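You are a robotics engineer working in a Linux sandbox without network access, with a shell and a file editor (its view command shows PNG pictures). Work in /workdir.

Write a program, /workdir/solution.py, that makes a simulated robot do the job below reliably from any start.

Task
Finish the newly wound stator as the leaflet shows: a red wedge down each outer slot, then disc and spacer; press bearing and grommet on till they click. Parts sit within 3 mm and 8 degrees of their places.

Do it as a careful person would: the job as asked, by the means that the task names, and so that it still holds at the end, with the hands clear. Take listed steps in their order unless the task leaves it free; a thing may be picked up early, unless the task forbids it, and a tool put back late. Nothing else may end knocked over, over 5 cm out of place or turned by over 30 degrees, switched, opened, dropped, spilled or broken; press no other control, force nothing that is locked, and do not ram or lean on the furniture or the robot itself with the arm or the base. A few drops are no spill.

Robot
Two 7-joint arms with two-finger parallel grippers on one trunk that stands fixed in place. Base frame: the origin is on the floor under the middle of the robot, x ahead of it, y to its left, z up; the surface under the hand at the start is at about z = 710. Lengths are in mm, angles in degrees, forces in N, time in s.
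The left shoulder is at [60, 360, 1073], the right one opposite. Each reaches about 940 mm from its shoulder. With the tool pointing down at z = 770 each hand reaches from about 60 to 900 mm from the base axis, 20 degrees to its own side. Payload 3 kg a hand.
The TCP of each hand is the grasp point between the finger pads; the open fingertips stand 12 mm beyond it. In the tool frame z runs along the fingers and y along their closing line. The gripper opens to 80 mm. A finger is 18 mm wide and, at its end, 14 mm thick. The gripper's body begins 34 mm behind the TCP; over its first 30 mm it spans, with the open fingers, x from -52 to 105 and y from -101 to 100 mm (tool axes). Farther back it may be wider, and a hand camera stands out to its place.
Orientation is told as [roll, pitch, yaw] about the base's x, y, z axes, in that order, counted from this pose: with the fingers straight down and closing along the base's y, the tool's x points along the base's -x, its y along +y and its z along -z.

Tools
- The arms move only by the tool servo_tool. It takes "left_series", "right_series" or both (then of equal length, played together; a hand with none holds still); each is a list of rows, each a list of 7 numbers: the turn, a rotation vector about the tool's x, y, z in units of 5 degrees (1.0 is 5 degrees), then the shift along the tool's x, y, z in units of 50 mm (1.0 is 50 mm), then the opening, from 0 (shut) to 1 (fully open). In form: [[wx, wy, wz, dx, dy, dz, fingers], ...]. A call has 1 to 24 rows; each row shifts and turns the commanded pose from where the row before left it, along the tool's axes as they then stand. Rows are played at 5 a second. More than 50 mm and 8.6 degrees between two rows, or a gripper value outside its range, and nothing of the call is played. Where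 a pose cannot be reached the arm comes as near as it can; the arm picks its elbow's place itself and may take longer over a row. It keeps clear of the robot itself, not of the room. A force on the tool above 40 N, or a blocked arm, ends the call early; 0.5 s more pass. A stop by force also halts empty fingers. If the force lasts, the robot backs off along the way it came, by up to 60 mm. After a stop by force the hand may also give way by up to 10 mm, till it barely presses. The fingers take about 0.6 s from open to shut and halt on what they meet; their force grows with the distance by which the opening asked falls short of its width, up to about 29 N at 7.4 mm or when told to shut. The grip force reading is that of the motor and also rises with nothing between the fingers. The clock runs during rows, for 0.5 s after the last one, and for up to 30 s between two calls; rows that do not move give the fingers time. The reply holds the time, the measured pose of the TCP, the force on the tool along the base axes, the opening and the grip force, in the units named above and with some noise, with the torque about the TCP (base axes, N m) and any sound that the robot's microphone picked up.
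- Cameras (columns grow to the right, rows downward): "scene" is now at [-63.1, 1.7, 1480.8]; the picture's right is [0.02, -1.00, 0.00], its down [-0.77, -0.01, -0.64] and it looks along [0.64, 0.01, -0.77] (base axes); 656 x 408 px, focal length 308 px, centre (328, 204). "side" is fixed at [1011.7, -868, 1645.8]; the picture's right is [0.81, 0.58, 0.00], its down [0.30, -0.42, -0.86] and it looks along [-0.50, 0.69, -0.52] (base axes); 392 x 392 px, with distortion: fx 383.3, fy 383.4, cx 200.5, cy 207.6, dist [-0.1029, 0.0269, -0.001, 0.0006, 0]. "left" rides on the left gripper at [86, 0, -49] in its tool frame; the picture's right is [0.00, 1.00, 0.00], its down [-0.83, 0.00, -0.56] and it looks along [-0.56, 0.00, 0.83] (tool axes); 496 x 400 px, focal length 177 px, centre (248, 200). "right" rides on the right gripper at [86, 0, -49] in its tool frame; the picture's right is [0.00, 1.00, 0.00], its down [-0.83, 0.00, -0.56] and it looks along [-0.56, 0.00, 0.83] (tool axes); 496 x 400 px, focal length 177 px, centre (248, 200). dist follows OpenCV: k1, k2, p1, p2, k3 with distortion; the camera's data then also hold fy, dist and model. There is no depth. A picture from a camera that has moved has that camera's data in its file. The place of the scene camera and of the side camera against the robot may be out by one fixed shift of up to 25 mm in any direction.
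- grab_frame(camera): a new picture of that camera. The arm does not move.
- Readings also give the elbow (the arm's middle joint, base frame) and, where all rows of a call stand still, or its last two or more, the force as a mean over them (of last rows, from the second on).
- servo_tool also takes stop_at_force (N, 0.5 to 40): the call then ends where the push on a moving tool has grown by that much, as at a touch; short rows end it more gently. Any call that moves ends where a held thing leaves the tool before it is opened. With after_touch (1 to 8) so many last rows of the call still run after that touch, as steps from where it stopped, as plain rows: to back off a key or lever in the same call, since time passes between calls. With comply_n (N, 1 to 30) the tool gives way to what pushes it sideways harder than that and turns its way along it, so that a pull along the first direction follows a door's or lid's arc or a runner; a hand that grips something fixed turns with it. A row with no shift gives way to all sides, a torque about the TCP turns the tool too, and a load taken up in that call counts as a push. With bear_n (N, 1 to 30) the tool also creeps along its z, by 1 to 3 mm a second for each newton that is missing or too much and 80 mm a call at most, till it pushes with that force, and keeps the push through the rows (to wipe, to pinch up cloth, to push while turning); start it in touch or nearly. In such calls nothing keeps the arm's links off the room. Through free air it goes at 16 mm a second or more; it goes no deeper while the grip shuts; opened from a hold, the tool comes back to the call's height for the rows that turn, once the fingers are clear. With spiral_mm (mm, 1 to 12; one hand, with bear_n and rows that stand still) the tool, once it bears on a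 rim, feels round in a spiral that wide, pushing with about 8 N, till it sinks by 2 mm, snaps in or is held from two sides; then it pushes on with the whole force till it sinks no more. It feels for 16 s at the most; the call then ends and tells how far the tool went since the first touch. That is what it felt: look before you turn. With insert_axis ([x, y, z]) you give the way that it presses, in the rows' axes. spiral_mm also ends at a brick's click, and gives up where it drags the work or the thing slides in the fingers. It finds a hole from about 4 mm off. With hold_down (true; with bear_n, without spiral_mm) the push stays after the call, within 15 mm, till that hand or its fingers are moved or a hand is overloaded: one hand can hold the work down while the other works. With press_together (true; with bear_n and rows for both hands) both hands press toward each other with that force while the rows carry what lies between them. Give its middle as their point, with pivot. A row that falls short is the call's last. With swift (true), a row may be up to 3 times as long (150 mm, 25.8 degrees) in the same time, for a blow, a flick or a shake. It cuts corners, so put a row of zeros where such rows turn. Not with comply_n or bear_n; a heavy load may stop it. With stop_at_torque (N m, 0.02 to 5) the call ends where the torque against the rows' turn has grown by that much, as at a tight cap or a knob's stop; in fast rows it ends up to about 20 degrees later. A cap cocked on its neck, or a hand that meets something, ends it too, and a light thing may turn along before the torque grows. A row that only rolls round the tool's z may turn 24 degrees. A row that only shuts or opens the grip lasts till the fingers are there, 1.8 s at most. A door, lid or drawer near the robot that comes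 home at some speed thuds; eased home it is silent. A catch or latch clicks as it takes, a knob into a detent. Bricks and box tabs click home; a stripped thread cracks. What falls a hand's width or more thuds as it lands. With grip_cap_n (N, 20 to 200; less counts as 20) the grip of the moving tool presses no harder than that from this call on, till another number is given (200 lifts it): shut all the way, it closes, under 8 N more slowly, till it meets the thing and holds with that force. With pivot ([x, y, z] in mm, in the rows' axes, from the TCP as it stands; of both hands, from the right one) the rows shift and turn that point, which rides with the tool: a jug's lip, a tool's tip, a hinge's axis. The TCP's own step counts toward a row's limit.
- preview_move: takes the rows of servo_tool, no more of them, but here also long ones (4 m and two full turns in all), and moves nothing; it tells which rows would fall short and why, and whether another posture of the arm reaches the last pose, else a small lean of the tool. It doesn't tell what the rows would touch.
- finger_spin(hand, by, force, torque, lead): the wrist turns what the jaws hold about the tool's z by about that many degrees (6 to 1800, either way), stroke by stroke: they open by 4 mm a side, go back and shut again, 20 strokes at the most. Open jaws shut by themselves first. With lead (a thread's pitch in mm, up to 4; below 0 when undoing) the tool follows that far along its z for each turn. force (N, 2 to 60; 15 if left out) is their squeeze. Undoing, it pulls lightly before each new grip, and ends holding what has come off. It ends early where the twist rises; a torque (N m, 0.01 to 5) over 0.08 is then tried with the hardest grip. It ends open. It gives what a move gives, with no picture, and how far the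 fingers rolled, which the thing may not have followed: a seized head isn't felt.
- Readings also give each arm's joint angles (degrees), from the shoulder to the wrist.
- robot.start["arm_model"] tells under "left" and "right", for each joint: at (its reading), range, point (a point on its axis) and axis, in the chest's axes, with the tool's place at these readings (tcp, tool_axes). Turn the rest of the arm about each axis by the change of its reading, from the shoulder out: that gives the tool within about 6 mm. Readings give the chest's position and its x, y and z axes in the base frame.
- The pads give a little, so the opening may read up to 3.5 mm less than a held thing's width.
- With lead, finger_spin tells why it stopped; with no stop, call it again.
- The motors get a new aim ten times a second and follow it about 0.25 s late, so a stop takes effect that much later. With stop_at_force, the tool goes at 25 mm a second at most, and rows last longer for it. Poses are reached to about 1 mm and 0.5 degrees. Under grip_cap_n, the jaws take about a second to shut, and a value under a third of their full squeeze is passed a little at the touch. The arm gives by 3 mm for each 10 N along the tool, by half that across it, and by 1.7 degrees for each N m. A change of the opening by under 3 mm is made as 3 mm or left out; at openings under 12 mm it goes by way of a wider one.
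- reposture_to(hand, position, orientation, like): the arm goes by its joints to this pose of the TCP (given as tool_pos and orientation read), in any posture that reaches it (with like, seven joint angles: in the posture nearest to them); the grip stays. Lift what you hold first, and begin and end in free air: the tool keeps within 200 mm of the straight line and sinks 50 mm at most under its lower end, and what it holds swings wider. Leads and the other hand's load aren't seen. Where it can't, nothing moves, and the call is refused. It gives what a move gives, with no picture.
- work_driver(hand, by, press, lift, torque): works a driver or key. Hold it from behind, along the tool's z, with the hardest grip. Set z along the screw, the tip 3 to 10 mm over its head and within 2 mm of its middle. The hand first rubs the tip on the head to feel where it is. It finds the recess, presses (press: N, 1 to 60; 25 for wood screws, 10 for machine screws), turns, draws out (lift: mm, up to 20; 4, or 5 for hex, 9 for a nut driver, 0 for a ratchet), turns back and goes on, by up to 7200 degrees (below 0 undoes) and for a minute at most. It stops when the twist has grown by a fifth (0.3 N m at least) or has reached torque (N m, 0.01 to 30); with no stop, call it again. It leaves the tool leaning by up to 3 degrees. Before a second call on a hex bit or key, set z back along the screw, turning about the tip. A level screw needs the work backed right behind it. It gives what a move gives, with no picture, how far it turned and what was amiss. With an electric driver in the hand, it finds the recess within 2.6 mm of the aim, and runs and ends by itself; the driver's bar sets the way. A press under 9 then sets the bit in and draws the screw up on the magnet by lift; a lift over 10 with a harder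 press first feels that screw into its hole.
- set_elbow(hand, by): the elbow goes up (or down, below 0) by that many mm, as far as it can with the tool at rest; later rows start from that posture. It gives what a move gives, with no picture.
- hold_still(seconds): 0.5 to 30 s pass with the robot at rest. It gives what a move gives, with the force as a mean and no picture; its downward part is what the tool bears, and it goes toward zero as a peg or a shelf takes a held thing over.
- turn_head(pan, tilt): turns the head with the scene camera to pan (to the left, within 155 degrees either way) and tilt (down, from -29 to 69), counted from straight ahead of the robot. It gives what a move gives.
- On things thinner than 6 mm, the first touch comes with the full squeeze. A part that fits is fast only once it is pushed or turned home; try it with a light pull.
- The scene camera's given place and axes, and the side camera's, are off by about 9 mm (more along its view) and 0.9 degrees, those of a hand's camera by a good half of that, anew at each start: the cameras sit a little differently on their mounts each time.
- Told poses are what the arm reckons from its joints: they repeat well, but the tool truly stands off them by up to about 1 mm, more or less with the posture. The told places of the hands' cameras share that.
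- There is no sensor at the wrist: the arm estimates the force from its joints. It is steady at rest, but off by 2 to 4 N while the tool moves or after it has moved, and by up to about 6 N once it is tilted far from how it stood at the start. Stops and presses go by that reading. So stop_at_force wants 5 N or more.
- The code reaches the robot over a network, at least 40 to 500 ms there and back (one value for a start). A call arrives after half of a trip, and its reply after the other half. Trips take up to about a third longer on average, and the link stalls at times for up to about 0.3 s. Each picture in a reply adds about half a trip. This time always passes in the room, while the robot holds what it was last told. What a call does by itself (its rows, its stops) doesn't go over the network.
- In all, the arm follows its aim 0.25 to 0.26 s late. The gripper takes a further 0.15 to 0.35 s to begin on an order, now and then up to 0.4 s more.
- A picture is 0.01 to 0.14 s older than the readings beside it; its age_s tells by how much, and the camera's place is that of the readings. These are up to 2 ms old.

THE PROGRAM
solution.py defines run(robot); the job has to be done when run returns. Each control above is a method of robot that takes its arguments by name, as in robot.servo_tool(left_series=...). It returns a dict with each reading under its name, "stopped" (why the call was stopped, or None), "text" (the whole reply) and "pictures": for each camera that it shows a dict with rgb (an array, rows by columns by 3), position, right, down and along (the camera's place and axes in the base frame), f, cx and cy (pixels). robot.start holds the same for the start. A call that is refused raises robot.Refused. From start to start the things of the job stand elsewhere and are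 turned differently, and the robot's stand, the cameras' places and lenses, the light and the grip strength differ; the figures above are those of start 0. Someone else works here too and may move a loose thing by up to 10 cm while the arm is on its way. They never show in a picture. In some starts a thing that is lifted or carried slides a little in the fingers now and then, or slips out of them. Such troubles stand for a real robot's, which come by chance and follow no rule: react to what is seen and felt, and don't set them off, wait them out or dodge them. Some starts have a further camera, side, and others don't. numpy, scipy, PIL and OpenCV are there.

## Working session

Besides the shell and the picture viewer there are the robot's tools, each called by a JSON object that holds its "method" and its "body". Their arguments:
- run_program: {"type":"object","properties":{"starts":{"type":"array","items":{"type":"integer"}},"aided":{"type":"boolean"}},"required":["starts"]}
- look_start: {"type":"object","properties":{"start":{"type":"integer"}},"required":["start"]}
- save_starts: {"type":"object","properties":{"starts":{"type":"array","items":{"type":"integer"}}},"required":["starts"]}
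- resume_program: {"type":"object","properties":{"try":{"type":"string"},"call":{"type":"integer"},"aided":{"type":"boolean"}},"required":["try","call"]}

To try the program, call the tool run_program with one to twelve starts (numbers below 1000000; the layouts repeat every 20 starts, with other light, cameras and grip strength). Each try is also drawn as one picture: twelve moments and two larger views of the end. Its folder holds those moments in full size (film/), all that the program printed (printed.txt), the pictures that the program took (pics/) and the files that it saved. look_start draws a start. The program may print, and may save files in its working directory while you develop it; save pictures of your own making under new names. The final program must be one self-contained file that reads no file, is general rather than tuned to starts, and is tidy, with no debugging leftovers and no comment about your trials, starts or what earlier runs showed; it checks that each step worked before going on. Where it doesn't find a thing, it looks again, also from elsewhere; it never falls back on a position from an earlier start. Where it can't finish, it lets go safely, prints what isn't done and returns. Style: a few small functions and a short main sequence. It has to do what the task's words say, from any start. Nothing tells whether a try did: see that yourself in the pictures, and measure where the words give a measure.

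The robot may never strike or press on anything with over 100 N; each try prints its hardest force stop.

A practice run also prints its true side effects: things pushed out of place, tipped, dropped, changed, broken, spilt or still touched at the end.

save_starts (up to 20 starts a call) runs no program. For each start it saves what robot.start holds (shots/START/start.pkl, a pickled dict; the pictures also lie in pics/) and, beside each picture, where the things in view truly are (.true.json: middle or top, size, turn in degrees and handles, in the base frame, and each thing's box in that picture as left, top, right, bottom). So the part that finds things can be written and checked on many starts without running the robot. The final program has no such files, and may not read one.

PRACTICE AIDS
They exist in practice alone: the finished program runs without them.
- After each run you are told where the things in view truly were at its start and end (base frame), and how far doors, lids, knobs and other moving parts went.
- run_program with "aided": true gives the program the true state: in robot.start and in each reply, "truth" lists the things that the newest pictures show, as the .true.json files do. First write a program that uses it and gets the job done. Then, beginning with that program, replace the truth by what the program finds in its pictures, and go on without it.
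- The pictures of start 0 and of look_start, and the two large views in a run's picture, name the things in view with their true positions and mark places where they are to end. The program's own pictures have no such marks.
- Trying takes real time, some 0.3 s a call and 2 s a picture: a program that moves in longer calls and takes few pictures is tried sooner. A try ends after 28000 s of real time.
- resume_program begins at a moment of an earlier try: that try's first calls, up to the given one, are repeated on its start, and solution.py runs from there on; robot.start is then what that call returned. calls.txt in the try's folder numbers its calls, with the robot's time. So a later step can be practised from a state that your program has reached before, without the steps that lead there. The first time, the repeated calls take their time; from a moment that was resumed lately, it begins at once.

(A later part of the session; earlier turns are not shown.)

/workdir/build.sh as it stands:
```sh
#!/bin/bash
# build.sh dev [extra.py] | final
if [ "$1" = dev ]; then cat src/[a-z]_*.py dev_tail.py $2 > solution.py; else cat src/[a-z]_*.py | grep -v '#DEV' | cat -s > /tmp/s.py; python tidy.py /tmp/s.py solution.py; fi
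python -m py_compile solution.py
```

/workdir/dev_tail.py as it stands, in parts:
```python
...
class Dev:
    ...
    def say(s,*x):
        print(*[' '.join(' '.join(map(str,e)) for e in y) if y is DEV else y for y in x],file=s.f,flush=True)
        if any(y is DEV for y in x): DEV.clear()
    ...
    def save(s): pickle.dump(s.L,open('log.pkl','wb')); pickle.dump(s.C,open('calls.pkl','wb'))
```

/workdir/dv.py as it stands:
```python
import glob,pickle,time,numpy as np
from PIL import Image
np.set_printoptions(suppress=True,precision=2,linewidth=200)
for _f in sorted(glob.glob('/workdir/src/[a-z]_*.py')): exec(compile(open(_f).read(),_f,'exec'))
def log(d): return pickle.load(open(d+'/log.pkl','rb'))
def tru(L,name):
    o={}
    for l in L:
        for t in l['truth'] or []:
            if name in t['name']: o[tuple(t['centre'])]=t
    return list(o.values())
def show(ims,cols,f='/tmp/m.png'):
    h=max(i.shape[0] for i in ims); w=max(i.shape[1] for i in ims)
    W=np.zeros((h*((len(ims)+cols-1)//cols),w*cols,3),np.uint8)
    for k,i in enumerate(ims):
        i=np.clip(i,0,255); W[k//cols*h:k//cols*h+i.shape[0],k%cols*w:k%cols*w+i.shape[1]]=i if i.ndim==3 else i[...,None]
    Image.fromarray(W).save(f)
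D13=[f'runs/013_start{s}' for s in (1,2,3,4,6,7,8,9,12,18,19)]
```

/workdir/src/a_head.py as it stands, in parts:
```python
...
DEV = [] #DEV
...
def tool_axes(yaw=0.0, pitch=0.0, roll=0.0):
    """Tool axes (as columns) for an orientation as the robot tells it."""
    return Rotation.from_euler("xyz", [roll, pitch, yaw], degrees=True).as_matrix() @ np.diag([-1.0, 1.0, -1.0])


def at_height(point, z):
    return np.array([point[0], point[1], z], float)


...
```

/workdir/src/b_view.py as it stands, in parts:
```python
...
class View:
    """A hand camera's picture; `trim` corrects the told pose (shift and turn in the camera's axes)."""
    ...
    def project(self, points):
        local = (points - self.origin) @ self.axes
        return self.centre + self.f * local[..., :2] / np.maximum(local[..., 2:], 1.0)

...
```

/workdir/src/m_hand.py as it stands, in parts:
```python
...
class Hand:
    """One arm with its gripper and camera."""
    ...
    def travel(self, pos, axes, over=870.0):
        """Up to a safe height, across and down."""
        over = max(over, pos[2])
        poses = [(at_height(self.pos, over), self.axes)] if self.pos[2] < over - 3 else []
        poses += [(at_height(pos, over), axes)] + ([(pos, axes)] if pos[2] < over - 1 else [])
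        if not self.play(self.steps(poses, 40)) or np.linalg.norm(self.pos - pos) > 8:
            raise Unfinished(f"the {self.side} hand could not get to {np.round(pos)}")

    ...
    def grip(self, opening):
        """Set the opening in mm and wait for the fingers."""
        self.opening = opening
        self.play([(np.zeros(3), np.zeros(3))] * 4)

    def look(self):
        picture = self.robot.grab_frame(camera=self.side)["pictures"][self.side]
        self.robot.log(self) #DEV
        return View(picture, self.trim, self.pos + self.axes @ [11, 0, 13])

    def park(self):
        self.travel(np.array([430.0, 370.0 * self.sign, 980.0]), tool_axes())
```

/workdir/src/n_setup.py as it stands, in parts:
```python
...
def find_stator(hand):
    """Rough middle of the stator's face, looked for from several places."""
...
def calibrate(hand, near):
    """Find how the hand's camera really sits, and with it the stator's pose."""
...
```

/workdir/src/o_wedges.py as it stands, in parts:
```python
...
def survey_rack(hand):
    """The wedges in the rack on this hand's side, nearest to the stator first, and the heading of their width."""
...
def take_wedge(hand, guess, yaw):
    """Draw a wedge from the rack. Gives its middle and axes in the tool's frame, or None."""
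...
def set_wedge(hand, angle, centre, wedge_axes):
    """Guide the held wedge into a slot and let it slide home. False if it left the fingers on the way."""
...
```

```bash
cd /workdir && cut -c1-210 runs/015_start1/notes.txt; echo; cut -c1-210 runs/015_start2/notes.txt
```

```text
right [-0.9 -2.8 -1.2  0.5  0.5 -0.8] [514.4 100.3 767.7   0.    0.    0.4]
take 22 #27/10 [455.3 -17.2 735. ] true-seen [ 0.7 -0.8  0. ] tilt 0 1.4
  GONE #30/11 [574.2 116.7 766.7] true-seen [ 0.8 -0.7 50.3] tilt 1 1.4 rack 0.93 rack 0.97 rack 0.95 rack 0.93 rack 0.93 rack 0.97 rack 0.55 rack 0.47 rack 0.92 settle 2
LOST 
take 22 #38/13 [452.4 -49.5 734.9] true-seen [ 1.6 -0.5  0.1] tilt 0 1.4
  slid [0.  0.8 2.1] #41/14 [558.   57.7 818.3] true-seen [ 1.6 -1.2 -2.3] tilt 0 1.4
  slot -45 depth 0.6 True [-1.   0.  -0.6] [514.1  99.9 767.5   0.2]
  rise None #46/15 [558.1  56.2 766.5] true-seen [ 0.5 -0.8  0.5] tilt 0 rack 0.9 settle 2 held 0.95 face 148 settle 0
take 13 #53/17 [452.2 -80.7 734.9] true-seen [ 0.8 -1.3  0.1] tilt 0 1.4
  slid [0.  0.6 5.1] #56/18 [530.5  40.6 821.7] true-seen [ 1.3 -0.9 -4.7] tilt 0 1.4
  slot -75 depth 3.1 True [-0.2  0.5 -3.1] [514.   99.9 767.8   0.2]
  rise 1.5 #62/19 [530.3  40.  766.8] true-seen [ 0.6 -0.2  0.2] tilt 0 rack 0.93 settle 1 held 0.89 face 159 settle 1 seat 0.66 [ 1.5 -3. ]
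take 13 #69/21 [ 451.  -111.3  735. ] true-seen [ 1.  -1.7 -0. ] tilt 0 1.4
  slid [-0.   0.6  3.4] #72/22 [498.1  40.1 821. ] true-seen [ 1.1 -0.8 -3. ] tilt 0 1.4
  slot -105 depth 4.6 True [-0.3  0.4 -4.6] [514.1 100.6 768.    0.4]
  rise -0.9 #78/23 [498.5  40.6 767. ] true-seen [ 0.6 -0.5  0. ] tilt 0 rack 0.94 settle 1 held 0.92 face 171 settle 1 seat 0.69 [ 1.  -3.4]
take 13 #85/25 [ 449.2 -140.1  735. ] true-seen [ 1.8 -1.9  0. ] tilt 3 1.4
  slid [-0.   0.2  3.9] #88/26 [469.8  57.3 822.3] true-seen [ 1.8 -0.1 -3.3] tilt 0 1.4
  slot -135 depth 3.6 True [-0.6 -0.  -3.6] [514.2 100.8 768.4   0.4]
  rise -1.3 #95/27 [470.6  56.7 767.4] true-seen [ 1.4  0.5 -0.4] tilt 0 rack 0.92 settle 1 held 0.94 face 157 settle 2 seat 0.58 [ 1.  -4.8]
take 13 #103/29 [ 448.1 -170.5  734.9] true-seen [ 0.9 -1.5  0.1] tilt 2 1.4
  slid [-0.   0.7  4.4] #106/30 [454.6  85.  821.2] true-seen [ 2.  -0.1 -4.2] tilt 0 1.4
  slot -165 depth -1.8 False [-0.4  0.3  1.8] [515.4 100.1 767.9   0.4]
  slid [ 0.  -0.4 -1.2] #110/31 [454.7  82.7 815.9] true-seen [ 0.7  0.1 -2.9] tilt 1 1.4
  slot -165 depth -3.5 False [ 0.8 -0.3  3.5] [514.9 100.5 767.7   0.6]
  slid [-0.   0.2 -0.3] #116/32 [455.   83.7 815.7] true-seen [ 0.7 -0.2 -2.7] tilt 1 1.4
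  slot -165 depth -0.5 False [-0.5 -0.   0.5] [514.9 100.7 768.1   0.7]
  slid [-0.  -0.2 -0. ] #121/33 [455.   83.2 817.3] true-seen [ 1.1 -0.3 -2.3] tilt 0 1.4
  slot -165 depth 6.0 True [ 0.   0.5 -6. ] [514.7 100.7 767.9   0.7]
  rise -1.3 #126/34 [455.   84.  766.9] true-seen [-0.1 -0.   0.1] tilt 0 rack 0.9 settle 2 held 0.86 face 157 settle 0 held 0.88 face 157 settle 2 held 0.89 face 155 settle 1 held 0.87 face 159 settle 0 seat 0
left [ 3.9  2.4  1.6 -0.4  0.1  0.1] [515.4  98.3 767.7   0.    0.   -0.1]
take 22 #150/44 [464.1 217.8 734.9] true-seen [-1.1  2.2  0.1] tilt 0 1.4
  slid [ 0.  -0.1  1.8] #153/45 [574.8  81.1 819.2] true-seen [ 0.3 -0.7 -2.2] tilt 1 1.4
  slot -15 depth -2.8 False [-0.   0.5  2.8] [515.7  98.4 767.    0.1]
  slid [ 0.  -0.   0.8] #158/46 [575.1  82.8 816.7] true-seen [ 0.1 -1.1 -2.7] tilt 0 1.4
  slot -15 depth -3.7 False [0.1 0.1 3.7] [515.8  98.2 766.9   0. ]
  slid [ 0.  0. -0.] #164/47 [575.8  82.4 816.2] true-seen [ 0.6 -0.7 -3.2] tilt 0 1.4
  slot -15 depth -3.2 False [-0.2  0.5  3.2] [515.6  98.4 767.1  -0. ]
  slid [ 0.  -0.5  0. ] #168/48 [574.8  82.7 816.2] true-seen [ 0.9 -0.6 -3.2] tilt 1 1.4
  slot -15 depth -1.4 True [-0.1 -0.   1.4] [515.5  98.3 767.3   0. ]
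  rise -1.6 #176/49 [575.4  82.3 766.3] true-seen [-1.6 -0.8  0.7] tilt 2 rack 0.96 rack 0.94 rack 0.95 rack 0.93 rack 0.95 rack 0.94 rack 0.94 settle 1 held 0.91 face 157 settle 1 held 0.75 face 154 settle 2 h
take 22 #183/51 [464.  247.9 734.8] true-seen [-1.   2.1  0.2] tilt 0 1.4
  GONE #186/52 [559.3 142.2 766.3] true-seen [ 14.7 -26.2   0.7] tilt 0 1.4 rack 0.92 settle 1 held 0.46
LOST 
#187 ['heard: thud']
take 13 #194/54 [462.2 276.9 734.8] true-seen [0.8 2.1 0.2] tilt 0 1.4
  slid [ 0.  -2.3  1.6] #197/55 [531.2 156.1 816.7] true-seen [ 0.3  2.1 -1.7] tilt 1 1.4
  slot 75 depth -2.2 False [0.4 0.3 2.2] [514.9  98.6 767.2  -0.1]
  slid [0.  0.3 0.8] #205/56 [530.3 158.3 817.7] true-seen [ 0.2  1.8 -3.7] tilt 0 1.4
  slot 75 depth -4.5 False [ 0.  -0.2  4.5] [514.4  98.9 765.9  -0.2]
  slid [-0. -0.  2.] #210/57 [530.8 158.7 817.1] true-seen [ 0.8  1.6 -4.1] tilt 0 1.4
  slot 75 depth -5.0 False [0.3 0.1 5. ] [515.2  98.3 767.4  -0.2]
  slid [-0.   0.1 -0.5] #214/58 [531.1 158.3 815.8] true-seen [ 0.4  1.9 -3.8] tilt 0 1.4
  slot 75 depth 3.5 True [ 0.3 -0.4 -3.5] [515.   98.8 766.6  -0.1]
  rise -1.4 #221/59 [531.2 158.7 765.6] true-seen [-0.3  0.3  1.4] tilt 0 rack 0.87 settle 2 held 0.9 face 149 settle 4 held 0.9 face 152 settle 1 held 0.9 face 148 settle 0 held 0.89 face 149 settle 2 seat 0.5
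take 13 #228/61 [461.6 306.8 734.9] true-seen [0.4 1.2 0.1] tilt 2 1.7
  slid [-0.  -2.  -0.1] #231/62 [500.5 156.2 815.2] true-seen [-0.1  1.8 -0.2] tilt 1 1.7
  slot 105 depth 7.0 True [ 0.5 -0.7 -7. ] [515.   98.5 767.1  -0.1]
  rise -2.5 #237/63 [499.1 158.5 766.1] true-seen [0.3 1.5 0.9] tilt 0 rack 0.92 settle 1 held 0.94 face 144 settle 1 seat 0.65 [-1.2 -4.5]
take 13 #245/65 [460.6 336.6 734.8] true-seen [0.4 1.4 0.2] tilt 0 1.4
  slid [ 0.  -1.1 -1.5] #248/66 [472.1 141.4 815.5] true-seen [0.4 1.9 0.5] tilt 0 1.4
  slot 135 depth 7.4 False [-0.1 -0.3 -7.4] [515.1  98.3 766.8  -0.2]
  rise -2.0 #254/67 [471.4 142.3 765.8] true-seen [0.2 0.8 1.2] tilt 0 rack 0.91 settle 2 held 0.92 face 153 settle 1 seat 0.64 [-1.  -2.5]
LOST rack -0.0

right [-0.3  1.6 -2.3  0.1  0.5 -0. ] [565.4   0.3 768.2   0.    0.    0.1]
take 22 #27/10 [ 507.9 -109.9  735.1] true-seen [ 0.1 -1.1 -0.1] tilt 0 1.2
  slid [-0.  -0.1  0.2] #30/11 [625.6  16.1 816.7] true-seen [-0.9  0.8 -0.7] tilt 0 1.2
  slot 15 depth -0.7 False [-1.1 -0.7  0.7] [565.4  -0.1 768.    0.2]
  slid [-0.  -0.   1.4] #38/12 [625.   16.5 818.5] true-seen [-0.5  0.1 -1.5] tilt 0 1.2
  slot 15 depth -1.6 False [-0.7 -0.2  1.6] [565.2   0.4 768.3   0.1]
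  slid [-0.   0.  -1.5] #43/13 [625.   17.7 816.2] true-seen [-0.7  0.1 -0.2] tilt 0 1.2
  slot 15 depth 2.4 True [ 0.4 -0.1 -2.4] [565.4   0.  768.3   0.1]
  rise None #52/14 [625.2  16.2 767.3] true-seen [-0.2  0.3 -0.3] tilt 0 rack 0.92 rack 0.93 rack 0.94 rack 0.97 rack 0.95 rack 0.93 rack 0.34 rack 0.15 rack 0.89 settle 2 held 0.81 face 155 settle 4 held 0.72 
take 22 #60/16 [ 509.  -142.2  734.9] true-seen [ 0.  -0.8  0.1] tilt 0 1.2
#62 ['stopped in row 6 (right hand): the held thing left the tool; the commanded pose is now the measured one']
Traceback (most recent call last):
  File "solution.py", line 712, in run
    if held is None or not set_wedge(hand, hand.sign * angle, *held): robot.say('LOST',DEV)
                           ~~~~~~~~~^^^^^^^^^^^^^^^^^^^^^^^^^^^^^^^^
  File "solution.py", line 673, in set_wedge
    hand.travel(slot + 50 * UP - axes @ centre, axes, over=850)
    ~~~~~~~~~~~^^^^^^^^^^^^^^^^^^^^^^^^^^^^^^^^^^^^^^^^^^^^^^^^
  File "solution.py", line 523, in travel
    raise Unfinished(f"the {self.side} hand could not get to {np.round(pos)}")
<run_path>.Unfinished: the right hand could not get to [610. -43. 839.]
```

```bash
cd /workdir && for s in 3 4 5 6; do echo == $s; grep -v "^  rise -\?0\.\|^take" runs/015_start$s/notes.txt | sed 's/#[0-9]*\/\([0-9]*\) \[[^]]*\]/\1/' | awk '/slid/{printf "%s ",$0;next}{print}' | tr -s ' ' | cut -c1-190; done
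```

```text
== 3
right [ 1.6 0.7 -5.8 -0. -0.1 -0. ] [515.3 100.1 768.1 0. 0. -0.1]
 GONE 11 true-seen [-0.2 1. 49.9] tilt 1 1.0 rack 0.97 rack 0.95 rack 0.97 rack 0.93 rack 0.95 rack 0.97 rack 0.36 rack 0.28 rack 0.94 settle 1
LOST 
 slid [0. 0.1 0.9] 14 true-seen [ 0. 0.1 -1. ] tilt 0 1.3 slot -45 depth 2.4 True [-0.2 0. -2.4] [515.2 100. 768.3 -0.2]
 slid [ 0. -0.9 1.3] 18 true-seen [-0.6 -0.1 -2. ] tilt 0 1.3 slot -75 depth -0.8 False [-0.2 -0.1 0.8] [515.3 100.2 768.3 -0.2]
 slid [ 0. 1.3 -0.1] 19 true-seen [-0.3 -0. -0.7] tilt 0 1.3 slot -75 depth -0.9 False [ 0.4 -0.2 0.9] [515.3 99.8 768.2 -0.2]
 slid [ 0. -0.5 0.7] 20 true-seen [-0.2 0.4 -2. ] tilt 0 1.3 slot -75 depth 6.6 True [-0.2 0.1 -6.6] [515.3 99.9 768. -0.2]
 rise 1.5 21 true-seen [ 0.1 1.1 -0. ] tilt 0 rack 0.92 settle 2 held 0.9 face 162 settle 4 held 0.87 face 159 settle 2 held 0.9 face 161 settle 0 seat 0.69 [ 1.2 -6. ]
 slid [-0. -0. 0.7] 24 true-seen [-0.1 -0.3 -0.4] tilt 1 1.3 slot -105 depth 8.1 True [-0.3 0.2 -8.1] [515.5 99.7 768. 0.1]
 slid [0. 0.2 2. ] 28 true-seen [ 0.2 -0. -1.4] tilt 0 1.6 slot -135 depth 0.5 False [ 0.1 0.5 -0.5] [515.4 99.9 768. 0.1]
 slid [-0. -0.2 -0.4] 29 true-seen [ 0.3 0.3 -1.9] tilt 1 1.6 slot -135 depth 5.3 False [ 0.1 0.4 -5.3] [515.1 99.9 767.9 0.1]
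 slid [-0. 0.4 1.5] 33 true-seen [-0.4 -0.6 -1.5] tilt 1 1.3 slot -165 depth 7.1 True [-0.1 0.3 -7.1] [515.3 99.9 768.1 0.1]
 rise None 34 true-seen [-0.1 0.6 -0.1] tilt 0 rack 0.92 settle 1 held 0.94 face 158 settle 2 seat 0.46 [ 1.6 -4.6]
left [ 3.7 -1.1 8.4 0.2 0.3 -0.1] [514.2 99.8 768.2 0. 0. -0. ]
 GONE 45 true-seen [-15.1 -27.7 -0.2] tilt 0 1.0 rack 0.95 rack 0.96 rack 0.97 rack 0.96 rack 0.94 rack 0.46 rack 0.96 rack 0.94 settle 3
LOST 
 slid [ 0. -0.6 1.3] 48 true-seen [ 1.9 0.5 -2.3] tilt 0 1.0 slot 45 depth 1.4 True [-0.4 -0.2 -1.4] [513.9 99.9 768. 0.1]
 slid [ 0. -0.7 -1.2] 52 true-seen [1.8 0.7 0.8] tilt 0 1.3 slot 75 depth 10.0 True [ -0.5 -0.2 -10. ] [513.6 99.9 768.2 -0. ]
 slid [ 0. -0.3 1. ] 56 true-seen [ 1.3 0.2 -0.8] tilt 0 1.6 slot 105 depth -0.8 False [0. 0.2 0.8] [513.8 99.7 768.4 -0. ]
 slid [0. 0. 0.] 57 true-seen [ 1.8 -0. -2. ] tilt 0 1.6 slot 105 depth -0.9 False [-0.3 -0. 0.9] [513.9 99.6 768.4 -0. ]
 slid [-0. 0. -0.7] 58 true-seen [ 2.2 0.7 -0.4] tilt 0 1.6 slot 105 depth 7.1 True [-0.4 -0.2 -7.1] [513.7 99.4 768.2 -0. ]
 rise 3.2 59 true-seen [ 2.4 0.1 -0.2] tilt 0 rack 0.95 settle 1 held 0.87 face 134 settle 0 held 0.86 face 132 settle 1 held 0.86 face 133 settle 2 seat 0.84 [-0.8 -4.3]
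 slid [-0. 0.7 1.8] 62 true-seen [ 1.9 -0.9 -2.4] tilt 0 1.6 slot 135 depth 6.3 True [-0.4 0.1 -6.3] [514.1 99.6 768.2 -0.6]
 slid [-0. 1.4 2.9] 66 true-seen [ 2.2 -0.8 -3.8] tilt 0 1.6 slot 165 depth -0.1 False [-0.7 0.4 0.1] [514.3 99.5 768.2 -0.7]
 slid [ 0. -0.7 1.2] 67 true-seen [ 2.2 0. -4.2] tilt 0 1.6 slot 165 depth -1.5 False [-0.5 -0.4 1.5] [514.5 99.4 768.4 -0.8]
 slid [-0. 0.2 -0.1] 68 true-seen [ 1.7 -0.9 -4.7] tilt 0 1.6 slot 165 depth -4.3 False [ 0.7 -0.4 4.3] [514.3 99.6 768.3 -0.8]
 slid [-0. 0.7 -0.4] 69 true-seen [ 2. -0.4 -3.7] tilt 0 1.6 slot 165 depth 5.2 True [-0.2 -0.1 -5.2] [514.3 99.7 768.4 -0.8]
 rise None 70 true-seen [ 0.7 -1.2 -0.4] tilt 1 rack 0.96 settle 1 held 0.79 face 138 settle 2 held 0.78 face 137 settle 4 held 0.79 face 138 settle 4 held 0.8 face 138 settle 3 seat 0.41 [-
== 4
right [ 1.8 1.1 6.9 -0. -0.4 0.6] [514.7 -0.8 769.1 0. 0. -0.4]
 GONE 11 true-seen [ 0.3 0.1 50.9] tilt 0 1.3 rack 0.93 rack 0.9 rack 0.95 rack 0.88 rack 0.94 rack 0.86 rack 0.32 rack 0.35 rack 0.88 settle 1
LOST 
 slid [-0. -1. 1.5] 14 true-seen [ 0.1 1. -1. ] tilt 0 1.3 slot -45 depth 2.6 True [ 0.3 -0.1 -2.6] [515.2 -0.9 768.9 -0.5]
 rise None 15 true-seen [ 1. 0.6 -0.9] tilt 0 rack 0.87 settle 1 held 0.9 face 141 settle 4
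 slid [ 0. -0.4 3.3] 18 true-seen [-0.8 0.9 -3.6] tilt 0 1.4 slot -75 depth 5.1 True [ 0. 0.5 -5.1] [515.6 -0.6 768.6 -0.4]
 rise -1.7 19 true-seen [-0.1 0.6 -0.6] tilt 0 rack 0.91 settle 1 held 0.94 face 157 settle 0 seat 0.66 [ 1.2 -4.2]
 slid [ 0. -0.8 4. ] 22 true-seen [-0.5 0.1 -4. ] tilt 0 1.4 slot -105 depth 4.0 True [-0.2 0.3 -4. ] [515.3 -0.8 768.8 -0.4]
 rise -1.5 23 true-seen [-0.3 1.6 -0.8] tilt 0 rack 0.89 settle 2 held 0.89 face 168 settle 2 seat 0.64 [ 1. -4.]
 slid [-0. -0.2 4.5] 26 true-seen [ 0.3 0.6 -4.1] tilt 1 1.4 slot -135 depth 4.4 True [-0.4 0.6 -4.4] [515. -1.2 768.8 -0.3]
 slid [-0. -0.3 1.7] 30 true-seen [-0.3 -0.2 -3.1] tilt 0 1.4 slot -165 depth -2.1 False [0.6 1. 2.1] [514.8 -1.2 768.6 -0.4]
 slid [-0. 0.5 1.5] 31 true-seen [-0.7 0.1 -4.7] tilt 0 1.4 slot -165 depth 5.8 True [-0.3 0.7 -5.8] [514.8 -1.2 768.8 -0.4]
left [ 5.1 -1.2 9.2 0.2 0.1 0.2] [514.5 0.2 768.9 0. 0. -0.1]
 GONE 43 true-seen [ 0.6 31.9 -0.9] tilt 0 1.3 rack 0.98 rack 0.98 rack 0.94 rack 0.99 rack 0.96 rack 0.96 rack 0.95 settle 2 held 0.6
LOST 
 slid [ 0. 0.8 -0.3] 46 true-seen [-1. 0.1 0.1] tilt 0 1.3 slot 45 depth 3.8 True [ 0.2 -0.2 -3.8] [514.9 0.2 768.7 -0. ]
 slid [0. 0.7 0. ] 50 true-seen [0.3 0.5 0.5] tilt 0 1.4 slot 75 depth 9.5 True [ 0.1 -0.2 -9.5] [514.3 0.3 769. -0.1]
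 rise -1.3 51 true-seen [ 0.5 -0. -1. ] tilt 0 rack 0.97 settle 2 held 0.9 face 150 settle 3 seat 0.6 [-0.5 -4.8]
 slid [-0. 1.2 1.3] 54 true-seen [ 0.2 -0.7 -1.8] tilt 1 1.4 slot 105 depth 7.0 True [ 0.2 0.3 -7. ] [514.3 0.1 768.7 -0.1]
 slid [-0. 0.9 1.1] 58 true-seen [-0.2 -0.5 -1.9] tilt 0 1.4 slot 135 depth 6.6 True [ 0.1 0.1 -6.6] [514.4 0.2 768.8 -0.1]
 rise -1.1 59 true-seen [ 0.2 -0.3 -0.8] tilt 0 rack 0.95 settle 3 held 0.95 face 149 settle 2 seat 0.6 [-0.5 -5.6]
 slid [0. 0.4 5.6] 62 true-seen [ 1.4 -0.4 -5.5] tilt 0 1.4 slot 165 depth 0.9 False [-0.4 0.2 -0.9] [514.7 0.3 768.4 -0.1]
 slid [ 0. -0.2 -0.6] 63 true-seen [ 1.2 -0.4 -6.3] tilt 0 1.4 slot 165 depth 2.5 True [-0.7 -0.8 -2.5] [514.4 0.7 768.6 -0.8]
 rise None 64 true-seen [-0.2 -1.3 -0.6] tilt 0 rack 0.96 settle 2 held 0.93 face 144 settle 2 held 0.93 face 140 settle 1 seat 0.47 [-2.7 -5.7]
== 5
right [-1.6 1.2 2.7 0. 0.4 0.2] [515.3 100.3 768.8 0. 0. -0.1]
 slid [-0. -0.8 -0.8] 11 true-seen [-1.3 0.6 1. ] tilt 0 1.4 slot 15 depth 1.6 False [-0.1 0.5 -1.6] [515.5 100.2 768.7 -0.1]
 slid [-0. 0.2 -0. ] 12 true-seen [-1.2 0.3 0.5] tilt 0 1.4 slot 15 depth 1.7 True [-0.2 -0.6 -1.7] [515.3 100.2 768.8 -0.1]
 rise None 13 true-seen [ 2.2 20.3 6.2] tilt 90 rack 0.91 rack 0.94 rack 0.97 rack 0.93 rack 0.93 rack 0.94 rack 0.36 rack 0.23 rack 0.93 settle 2 held 0.89 face 152 settle 2 held 0.88 face 
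 slid [-0. -0.9 0.8] 16 true-seen [ 0.1 0.3 -1.1] tilt 1 1.2 slot -45 depth 0.2 False [ 0.4 -1.1 -0.2] [515.4 99.8 768.8 -0.1]
 slid [-0. 0.5 -0.7] 17 true-seen [ 0.1 -0.2 -2.1] tilt 1 1.2 slot -45 depth -0.3 False [0.1 0.1 0.3] [515.4 100.3 768.9 -0.1]
 slid [-0. -0.2 -0.2] 18 true-seen [-0.1 -0.3 -1.6] tilt 1 1.2 slot -45 depth 4.4 True [-0.8 -0.3 -4.4] [515.3 100.1 768.9 -0.1]
 rise -1.5 19 true-seen [-0.2 -0.1 -0.9] tilt 0 rack 0.92 settle 3 held 0.98 face 152 settle 0 held 0.97 face 151 settle 1 held 0.97 face 152 settle 1 seat 0.74 [ 0.4 -1.5]
 slid [-0. -0.2 -0.5] 22 true-seen [-0.6 -0.3 -0.1] tilt 0 1.6 slot -75 depth 9.9 True [-0.1 0.2 -9.9] [515.6 100.1 769.2 -0.2]
 rise -2.3 23 true-seen [-0.5 -0. -1.2] tilt 0 rack 0.94 settle 2 held 0.88 face 157 settle 3 seat 0.56 [ 1.8 -6.8]
 slid [-0. 0. -0.1] 26 true-seen [-0.5 -0.5 -0.6] tilt 0 1.6 slot -105 depth 8.0 True [ 0.8 0.1 -8. ] [515.6 99.8 768.9 -0.2]
 slid [ 0. 0. -0.8] 30 true-seen [ 0. -0.6 0.2] tilt 1 1.6 slot -135 depth 8.9 True [-0.2 -0.2 -8.9] [515.4 99.8 769. -0.2]
 rise -1.3 31 true-seen [-0.2 -0.4 -1. ] tilt 0 rack 0.93 settle 2 held 0.9 face 155 settle 5 seat 0.54 [ 0.8 -5.3]
 slid [ 0. 0.5 -0.5] 34 true-seen [-0.5 -0.9 1. ] tilt 0 1.6 slot -165 depth 9.0 True [-0.7 0.4 -9. ] [515.3 100.1 769.1 -0.2]
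 rise -3.8 35 true-seen [-0.8 -0.1 -1.1] tilt 0 rack 0.94 settle 1 held 0.92 face 160 settle 6 seat 0.51 [ 0.7 -5.3]
left [ 2. 3. 3.3 0.3 0.1 -0.2] [515. 101.3 768.3 0. 0. -1. ]
 slid [ 0. -0.2 0.6] 46 true-seen [ 0.6 -0. -0.8] tilt 0 1.2 slot -15 depth 2.0 True [ 0.2 0.8 -2. ] [514.9 101.4 768.1 -1. ]
 slid [-0. 0.2 1.2] 50 true-seen [ 0.9 -0.9 -0.8] tilt 1 1.2 slot 45 depth 3.1 True [ 0.1 0.1 -3.1] [515.1 101.4 768.3 -1. ]
 rise None 51 true-seen [ 0.5 -1.5 -0.3] tilt 0 rack 0.96 settle 1 held 0.95 face 141 settle 8
 slid [-0. 1. 2.1] 54 true-seen [-0.5 -1.7 -1.6] tilt 1 1.6 slot 75 depth 6.8 True [-0.4 -0.4 -6.8] [514.8 101.4 768.2 -0.9]
 rise -1.3 55 true-seen [ 0.7 -1.9 -0.2] tilt 0 rack 0.96 settle 3 held 0.91 face 148 settle 2 seat 0.57 [-1.7 -1.3]
 slid [0. 1.8 3.9] 58 true-seen [-0. -1.7 -3.7] tilt 0 1.6 slot 105 depth 2.9 True [-0.2 0.7 -2.9] [514.9 101.6 768.3 -0.9]
 slid [0. 1.5 5.3] 62 true-seen [ 0.4 -1.4 -6.1] tilt 1 1.6 slot 135 depth -3.0 False [-0.7 0.5 3. ] [514.9 101.4 768.4 -1. ]
 slid [-0. -0.3 -1.5] 63 true-seen [ 0.3 -1.1 -5.3] tilt 0 1.6 slot 135 depth 4.7 True [-0.7 -0.3 -4.7] [514.8 101.5 768.4 -1.4]
 slid [ 0. 0.7 10. ] 67 true-seen [ 0.3 -1.2 -9.6] tilt 0 1.6 slot 165 depth -0.8 True [-0.9 0.1 0.8] [514.8 101.4 768.5 -1.4]
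 rise None 68 true-seen [-1. 0.1 -0.5] tilt 0 rack 0.94 settle 1 held 0.9 face 150 settle 3 seat 0.41 [-1.4 -4.4]
== 6
right [-4. 2.4 3.4 -0.1 0. 0.1] [564.6 -50. 768.6 0. 0. -0.2]
 GONE 11 true-seen [-1.5 1.2 50.4] tilt 1 1.1 rack 0.9 rack 0.93 rack 0.94 rack 0.92 rack 0.88 rack 0.95 rack 0.34 rack 0.35 rack 0.06 rack 0.89 settle 1
LOST 
 slid [-0. -0.3 4.1] 14 true-seen [ 1.5 0.3 -3.5] tilt 1 1.1 slot -45 depth -0.0 True [-0.6 0.2 0. ] [564.8 -50.2 768.7 -0.2]
 rise None 15 true-seen [ 1.2 0.5 -0.7] tilt 0 rack 0.88 settle 2 held 0.91 face 149 settle 1
 slid [-0. 0.3 1.6] 18 true-seen [ 1.4 -0.8 -2. ] tilt 0 1.5 slot -75 depth 7.9 True [-0.2 0.5 -7.9] [564.7 -50.1 768.6 -0.2]
 slid [-0. 0. 1.7] 22 true-seen [ 0.3 -0.8 -1.9] tilt 1 1.5 slot -105 depth 5.6 True [ 0.1 0.7 -5.6] [564.9 -50.3 768.5 -0.2]
 rise -1.6 23 true-seen [ 0.4 0.2 -0.5] tilt 0 rack 0.92 settle 2 held 0.9 face 165 settle 2 seat 0.64 [ 0.9 -3.6]
 slid [-0. -0.3 0.8] 26 true-seen [ 0.3 0.2 -1.3] tilt 1 1.5 slot -135 depth 6.8 True [ 0.1 0.1 -6.8] [564.8 -50.3 768.6 -0.2]
 rise -1.2 27 true-seen [ 0.1 0.2 -0.6] tilt 0 rack 0.91 settle 1 held 0.93 face 153 settle 4 seat 0.64 [ 0.9 -5.7]
 slid [ 0. -0.3 2. ] 30 true-seen [ 0.9 -0.1 -2.8] tilt 1 1.5 slot -165 depth 7.4 True [ 0.1 0.4 -7.4] [564.7 -50.2 768.5 -0.2]
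left [ 0.2 -3.7 3.6 -0.2 0.2 0.1] [565.8 -50.4 768.9 0. 0. -0.1]
 slid [0. 1.2 1.1] 42 true-seen [-0.8 -1.7 -0.9] tilt 0 1.1 slot -15 depth 3.8 True [ 0.3 -0.2 -3.8] [566. -50.4 769.1 -0.1]
 slid [0. 0.3 0.6] 46 true-seen [-0.6 -0.4 -1. ] tilt 0 1.1 slot 45 depth 0.7 False [ 0.2 0.5 -0.7] [565.8 -50.3 768.9 -0.1]
 slid [-0. 0.3 1.1] 47 true-seen [-0.9 0.1 -2.5] tilt 0 1.1 slot 45 depth 2.9 True [ 0.1 -0.1 -2.9] [565.9 -50.6 768.8 -0.1]
 rise -1.8 48 true-seen [-0.4 -0.7 -0.8] tilt 0 rack 0.96 settle 2 held 0.97 face 150 settle 3 held 0.97 face 152 settle 0 seat 0.83 [-0.5 -1.8]
 slid [-0. 0.1 1.5] 51 true-seen [-1.3 0.1 -2.8] tilt 0 1.5 slot 75 depth 7.1 True [ 0.6 -0.2 -7.1] [566. -50.4 768.8 -0. ]
 rise -1.1 52 true-seen [-1. -0.8 -0.8] tilt 0 rack 0.96 settle 2 held 0.94 face 149 settle 2 seat 0.75 [-0.3 -6.1]
 slid [ 0. -0.1 2.5] 55 true-seen [-0.9 1. -2.7] tilt 0 1.5 slot 105 depth 5.7 True [-0.3 0.2 -5.7] [566.1 -50.4 768.7 -0.2]
 rise -1.9 56 true-seen [-1.3 -0.2 -0.7] tilt 0 rack 0.95 settle 2 held 0.91 face 150 settle 5 seat 0.73 [-0.3 -4.4]
 slid [-0. 0.1 -0.7] 59 true-seen [-1.6 0.9 -0.6] tilt 0 1.5 slot 135 depth 9.1 True [-0.1 0.2 -9.1] [565.9 -50.2 768.6 -0.2]
 rise -2.1 60 true-seen [-0.7 1. -0.6] tilt 2 rack 0.95 settle 3 held 0.92 face 153 settle 3 seat 0.56 [-0.6 -4.6]
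 slid [ 0. -0.7 1.1] 63 true-seen [-0.6 0.5 -1.1] tilt 0 1.5 slot 165 depth 8.7 True [ 0.2 0.1 -8.7] [565.9 -50.5 768.6 -0.2]
 rise None 64 true-seen [-0. 1. -0.6] tilt 0 rack 0.91 settle 2 held 0.94 face 147 settle 0 seat 0.42 [-1.3 -5.4]
```

```bash
cd /workdir && cat > t9.py <<'E'
from dv import *
import sys
def crop(l,p,half=45,k=4):
    v=View(l['pic'],l['trim']); u=v.project(p).astype(int)
    im=np.pad(v.rgb,((200,200),(200,200),(0,0)))[u[1]+200-half:u[1]+200+half,u[0]+200-half:u[0]+200+half]
    return cv2.resize(im,None,fx=k,fy=k,interpolation=cv2.INTER_CUBIC)
if __name__=='__main__':
    ims=[]
    for s,i in ((1,11),(1,18),(5,67),(3,66),(4,62),(6,14),(1,23),(5,35)):
        l=log(f'runs/015_start{s}')[i]; h=l['cam']; p=np.array(l['last'][h+'_tool_pos'])
        ims.append(crop(l,p-np.array([0,0,22 if i not in(23,35) else 55])))
    show(ims,4)
E
python t9.py
```

```text
(no output)
```

View /tmp/m.png

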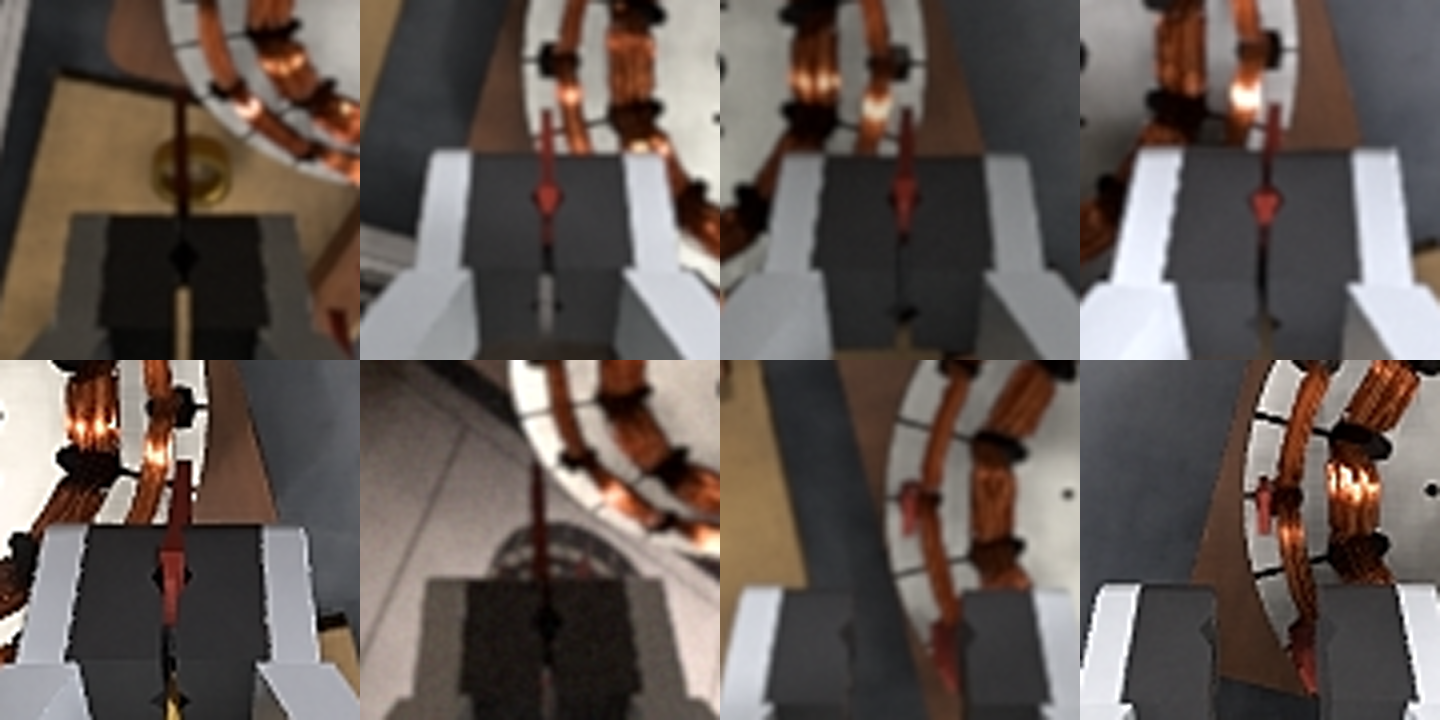

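```bash
cd /workdir && cat > t10.py <<'E'
from dv import *
ims=[]
for s,i in ((1,35),(1,42),(5,1),(6,8)):
    l=log(f'runs/015_start{s}')[i]; h=l['cam']; print(l['last'][h+'_grip_width'],l['last'][h+'_orientation'])
    ims.append(cv2.resize(l['pic']['rgb'][170:330,80:420],None,fx=2,fy=2,interpolation=cv2.INTER_CUBIC))
show(ims,2)
E
python t10.py
```

```text
79.9 [0.1, 0.0, -0.1]
79.9 [0.1, -0.1, 0.1]
80.0 [-0.1, 0.0, 0.0]
80.1 [-0.3, 0.0, 0.2]
```

View /tmp/m.png

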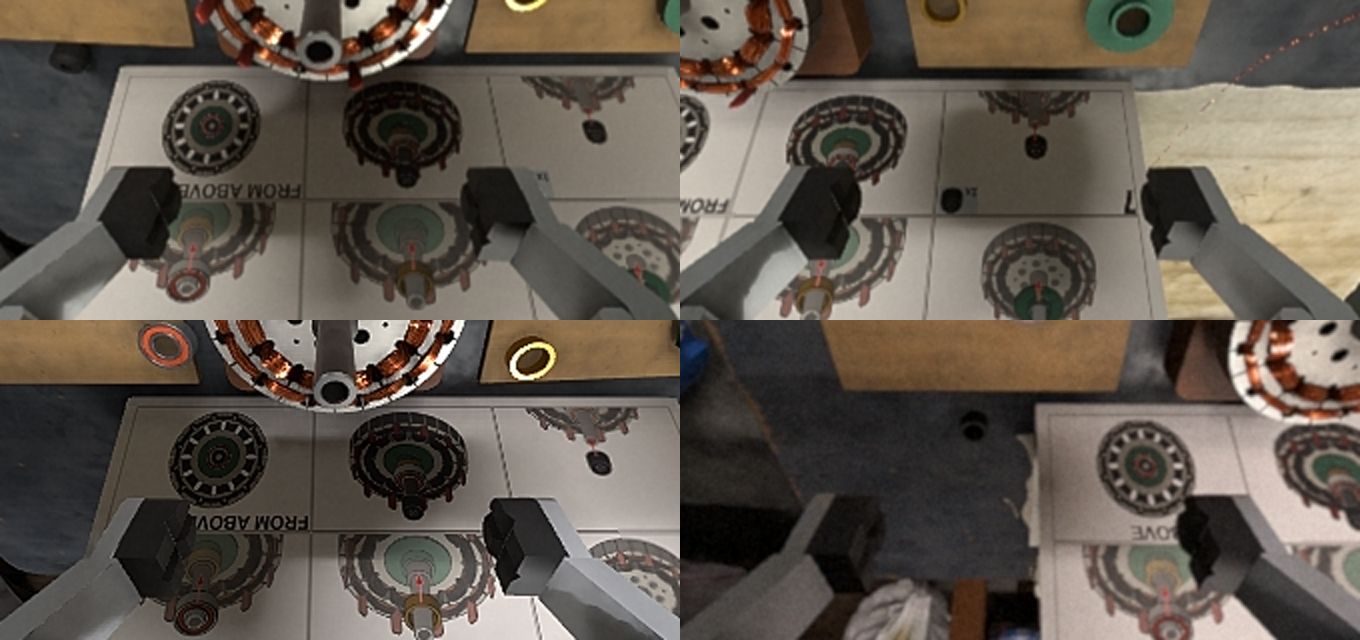

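```bash
cd /workdir && cat > exp/x1.py <<'E'

def run(robot):
    robot=Dev(robot)
    left, right = Hand(robot, "left"), Hand(robot, "right")
    try:
        left.park()
        near = find_stator(right)
        for hand in (right, left):
            for yaw,z in ((0,880),(-70,880),(70,880),(70,850),(0,850),(-70,850)):
                hand.travel(at_height(near,z),tool_axes(yaw),over=850); hand.look()
            for ahead,side in ((40,0),(0,50),(0,-50)):
                hand.travel(at_height(near+[ahead,side,0],880),tool_axes(),over=850); hand.look()
            hand.travel(at_height(near+[-75,0,0],860),tool_axes(0,30),over=850)
            for w in (80,40,12,0):
                hand.grip(w); hand.look()
            hand.grip(80)
            calibrate(hand, near)
            rack, yaw = survey_rack(hand)
            for angle in (75, 105, 135, 165):
                held = take_wedge(hand, rack.pop(), yaw)
                try:
                    if held is None or not set_wedge(hand, hand.sign * angle, *held): robot.say('LOST',DEV)
                except Unfinished as e: robot.say(e); hand.look()
            hand.park()
    except Exception as e:
        import traceback; robot.say(traceback.format_exc())
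    finally:
        robot.save()
E
./build.sh dev exp/x1.py
```

```text
(no output)
```

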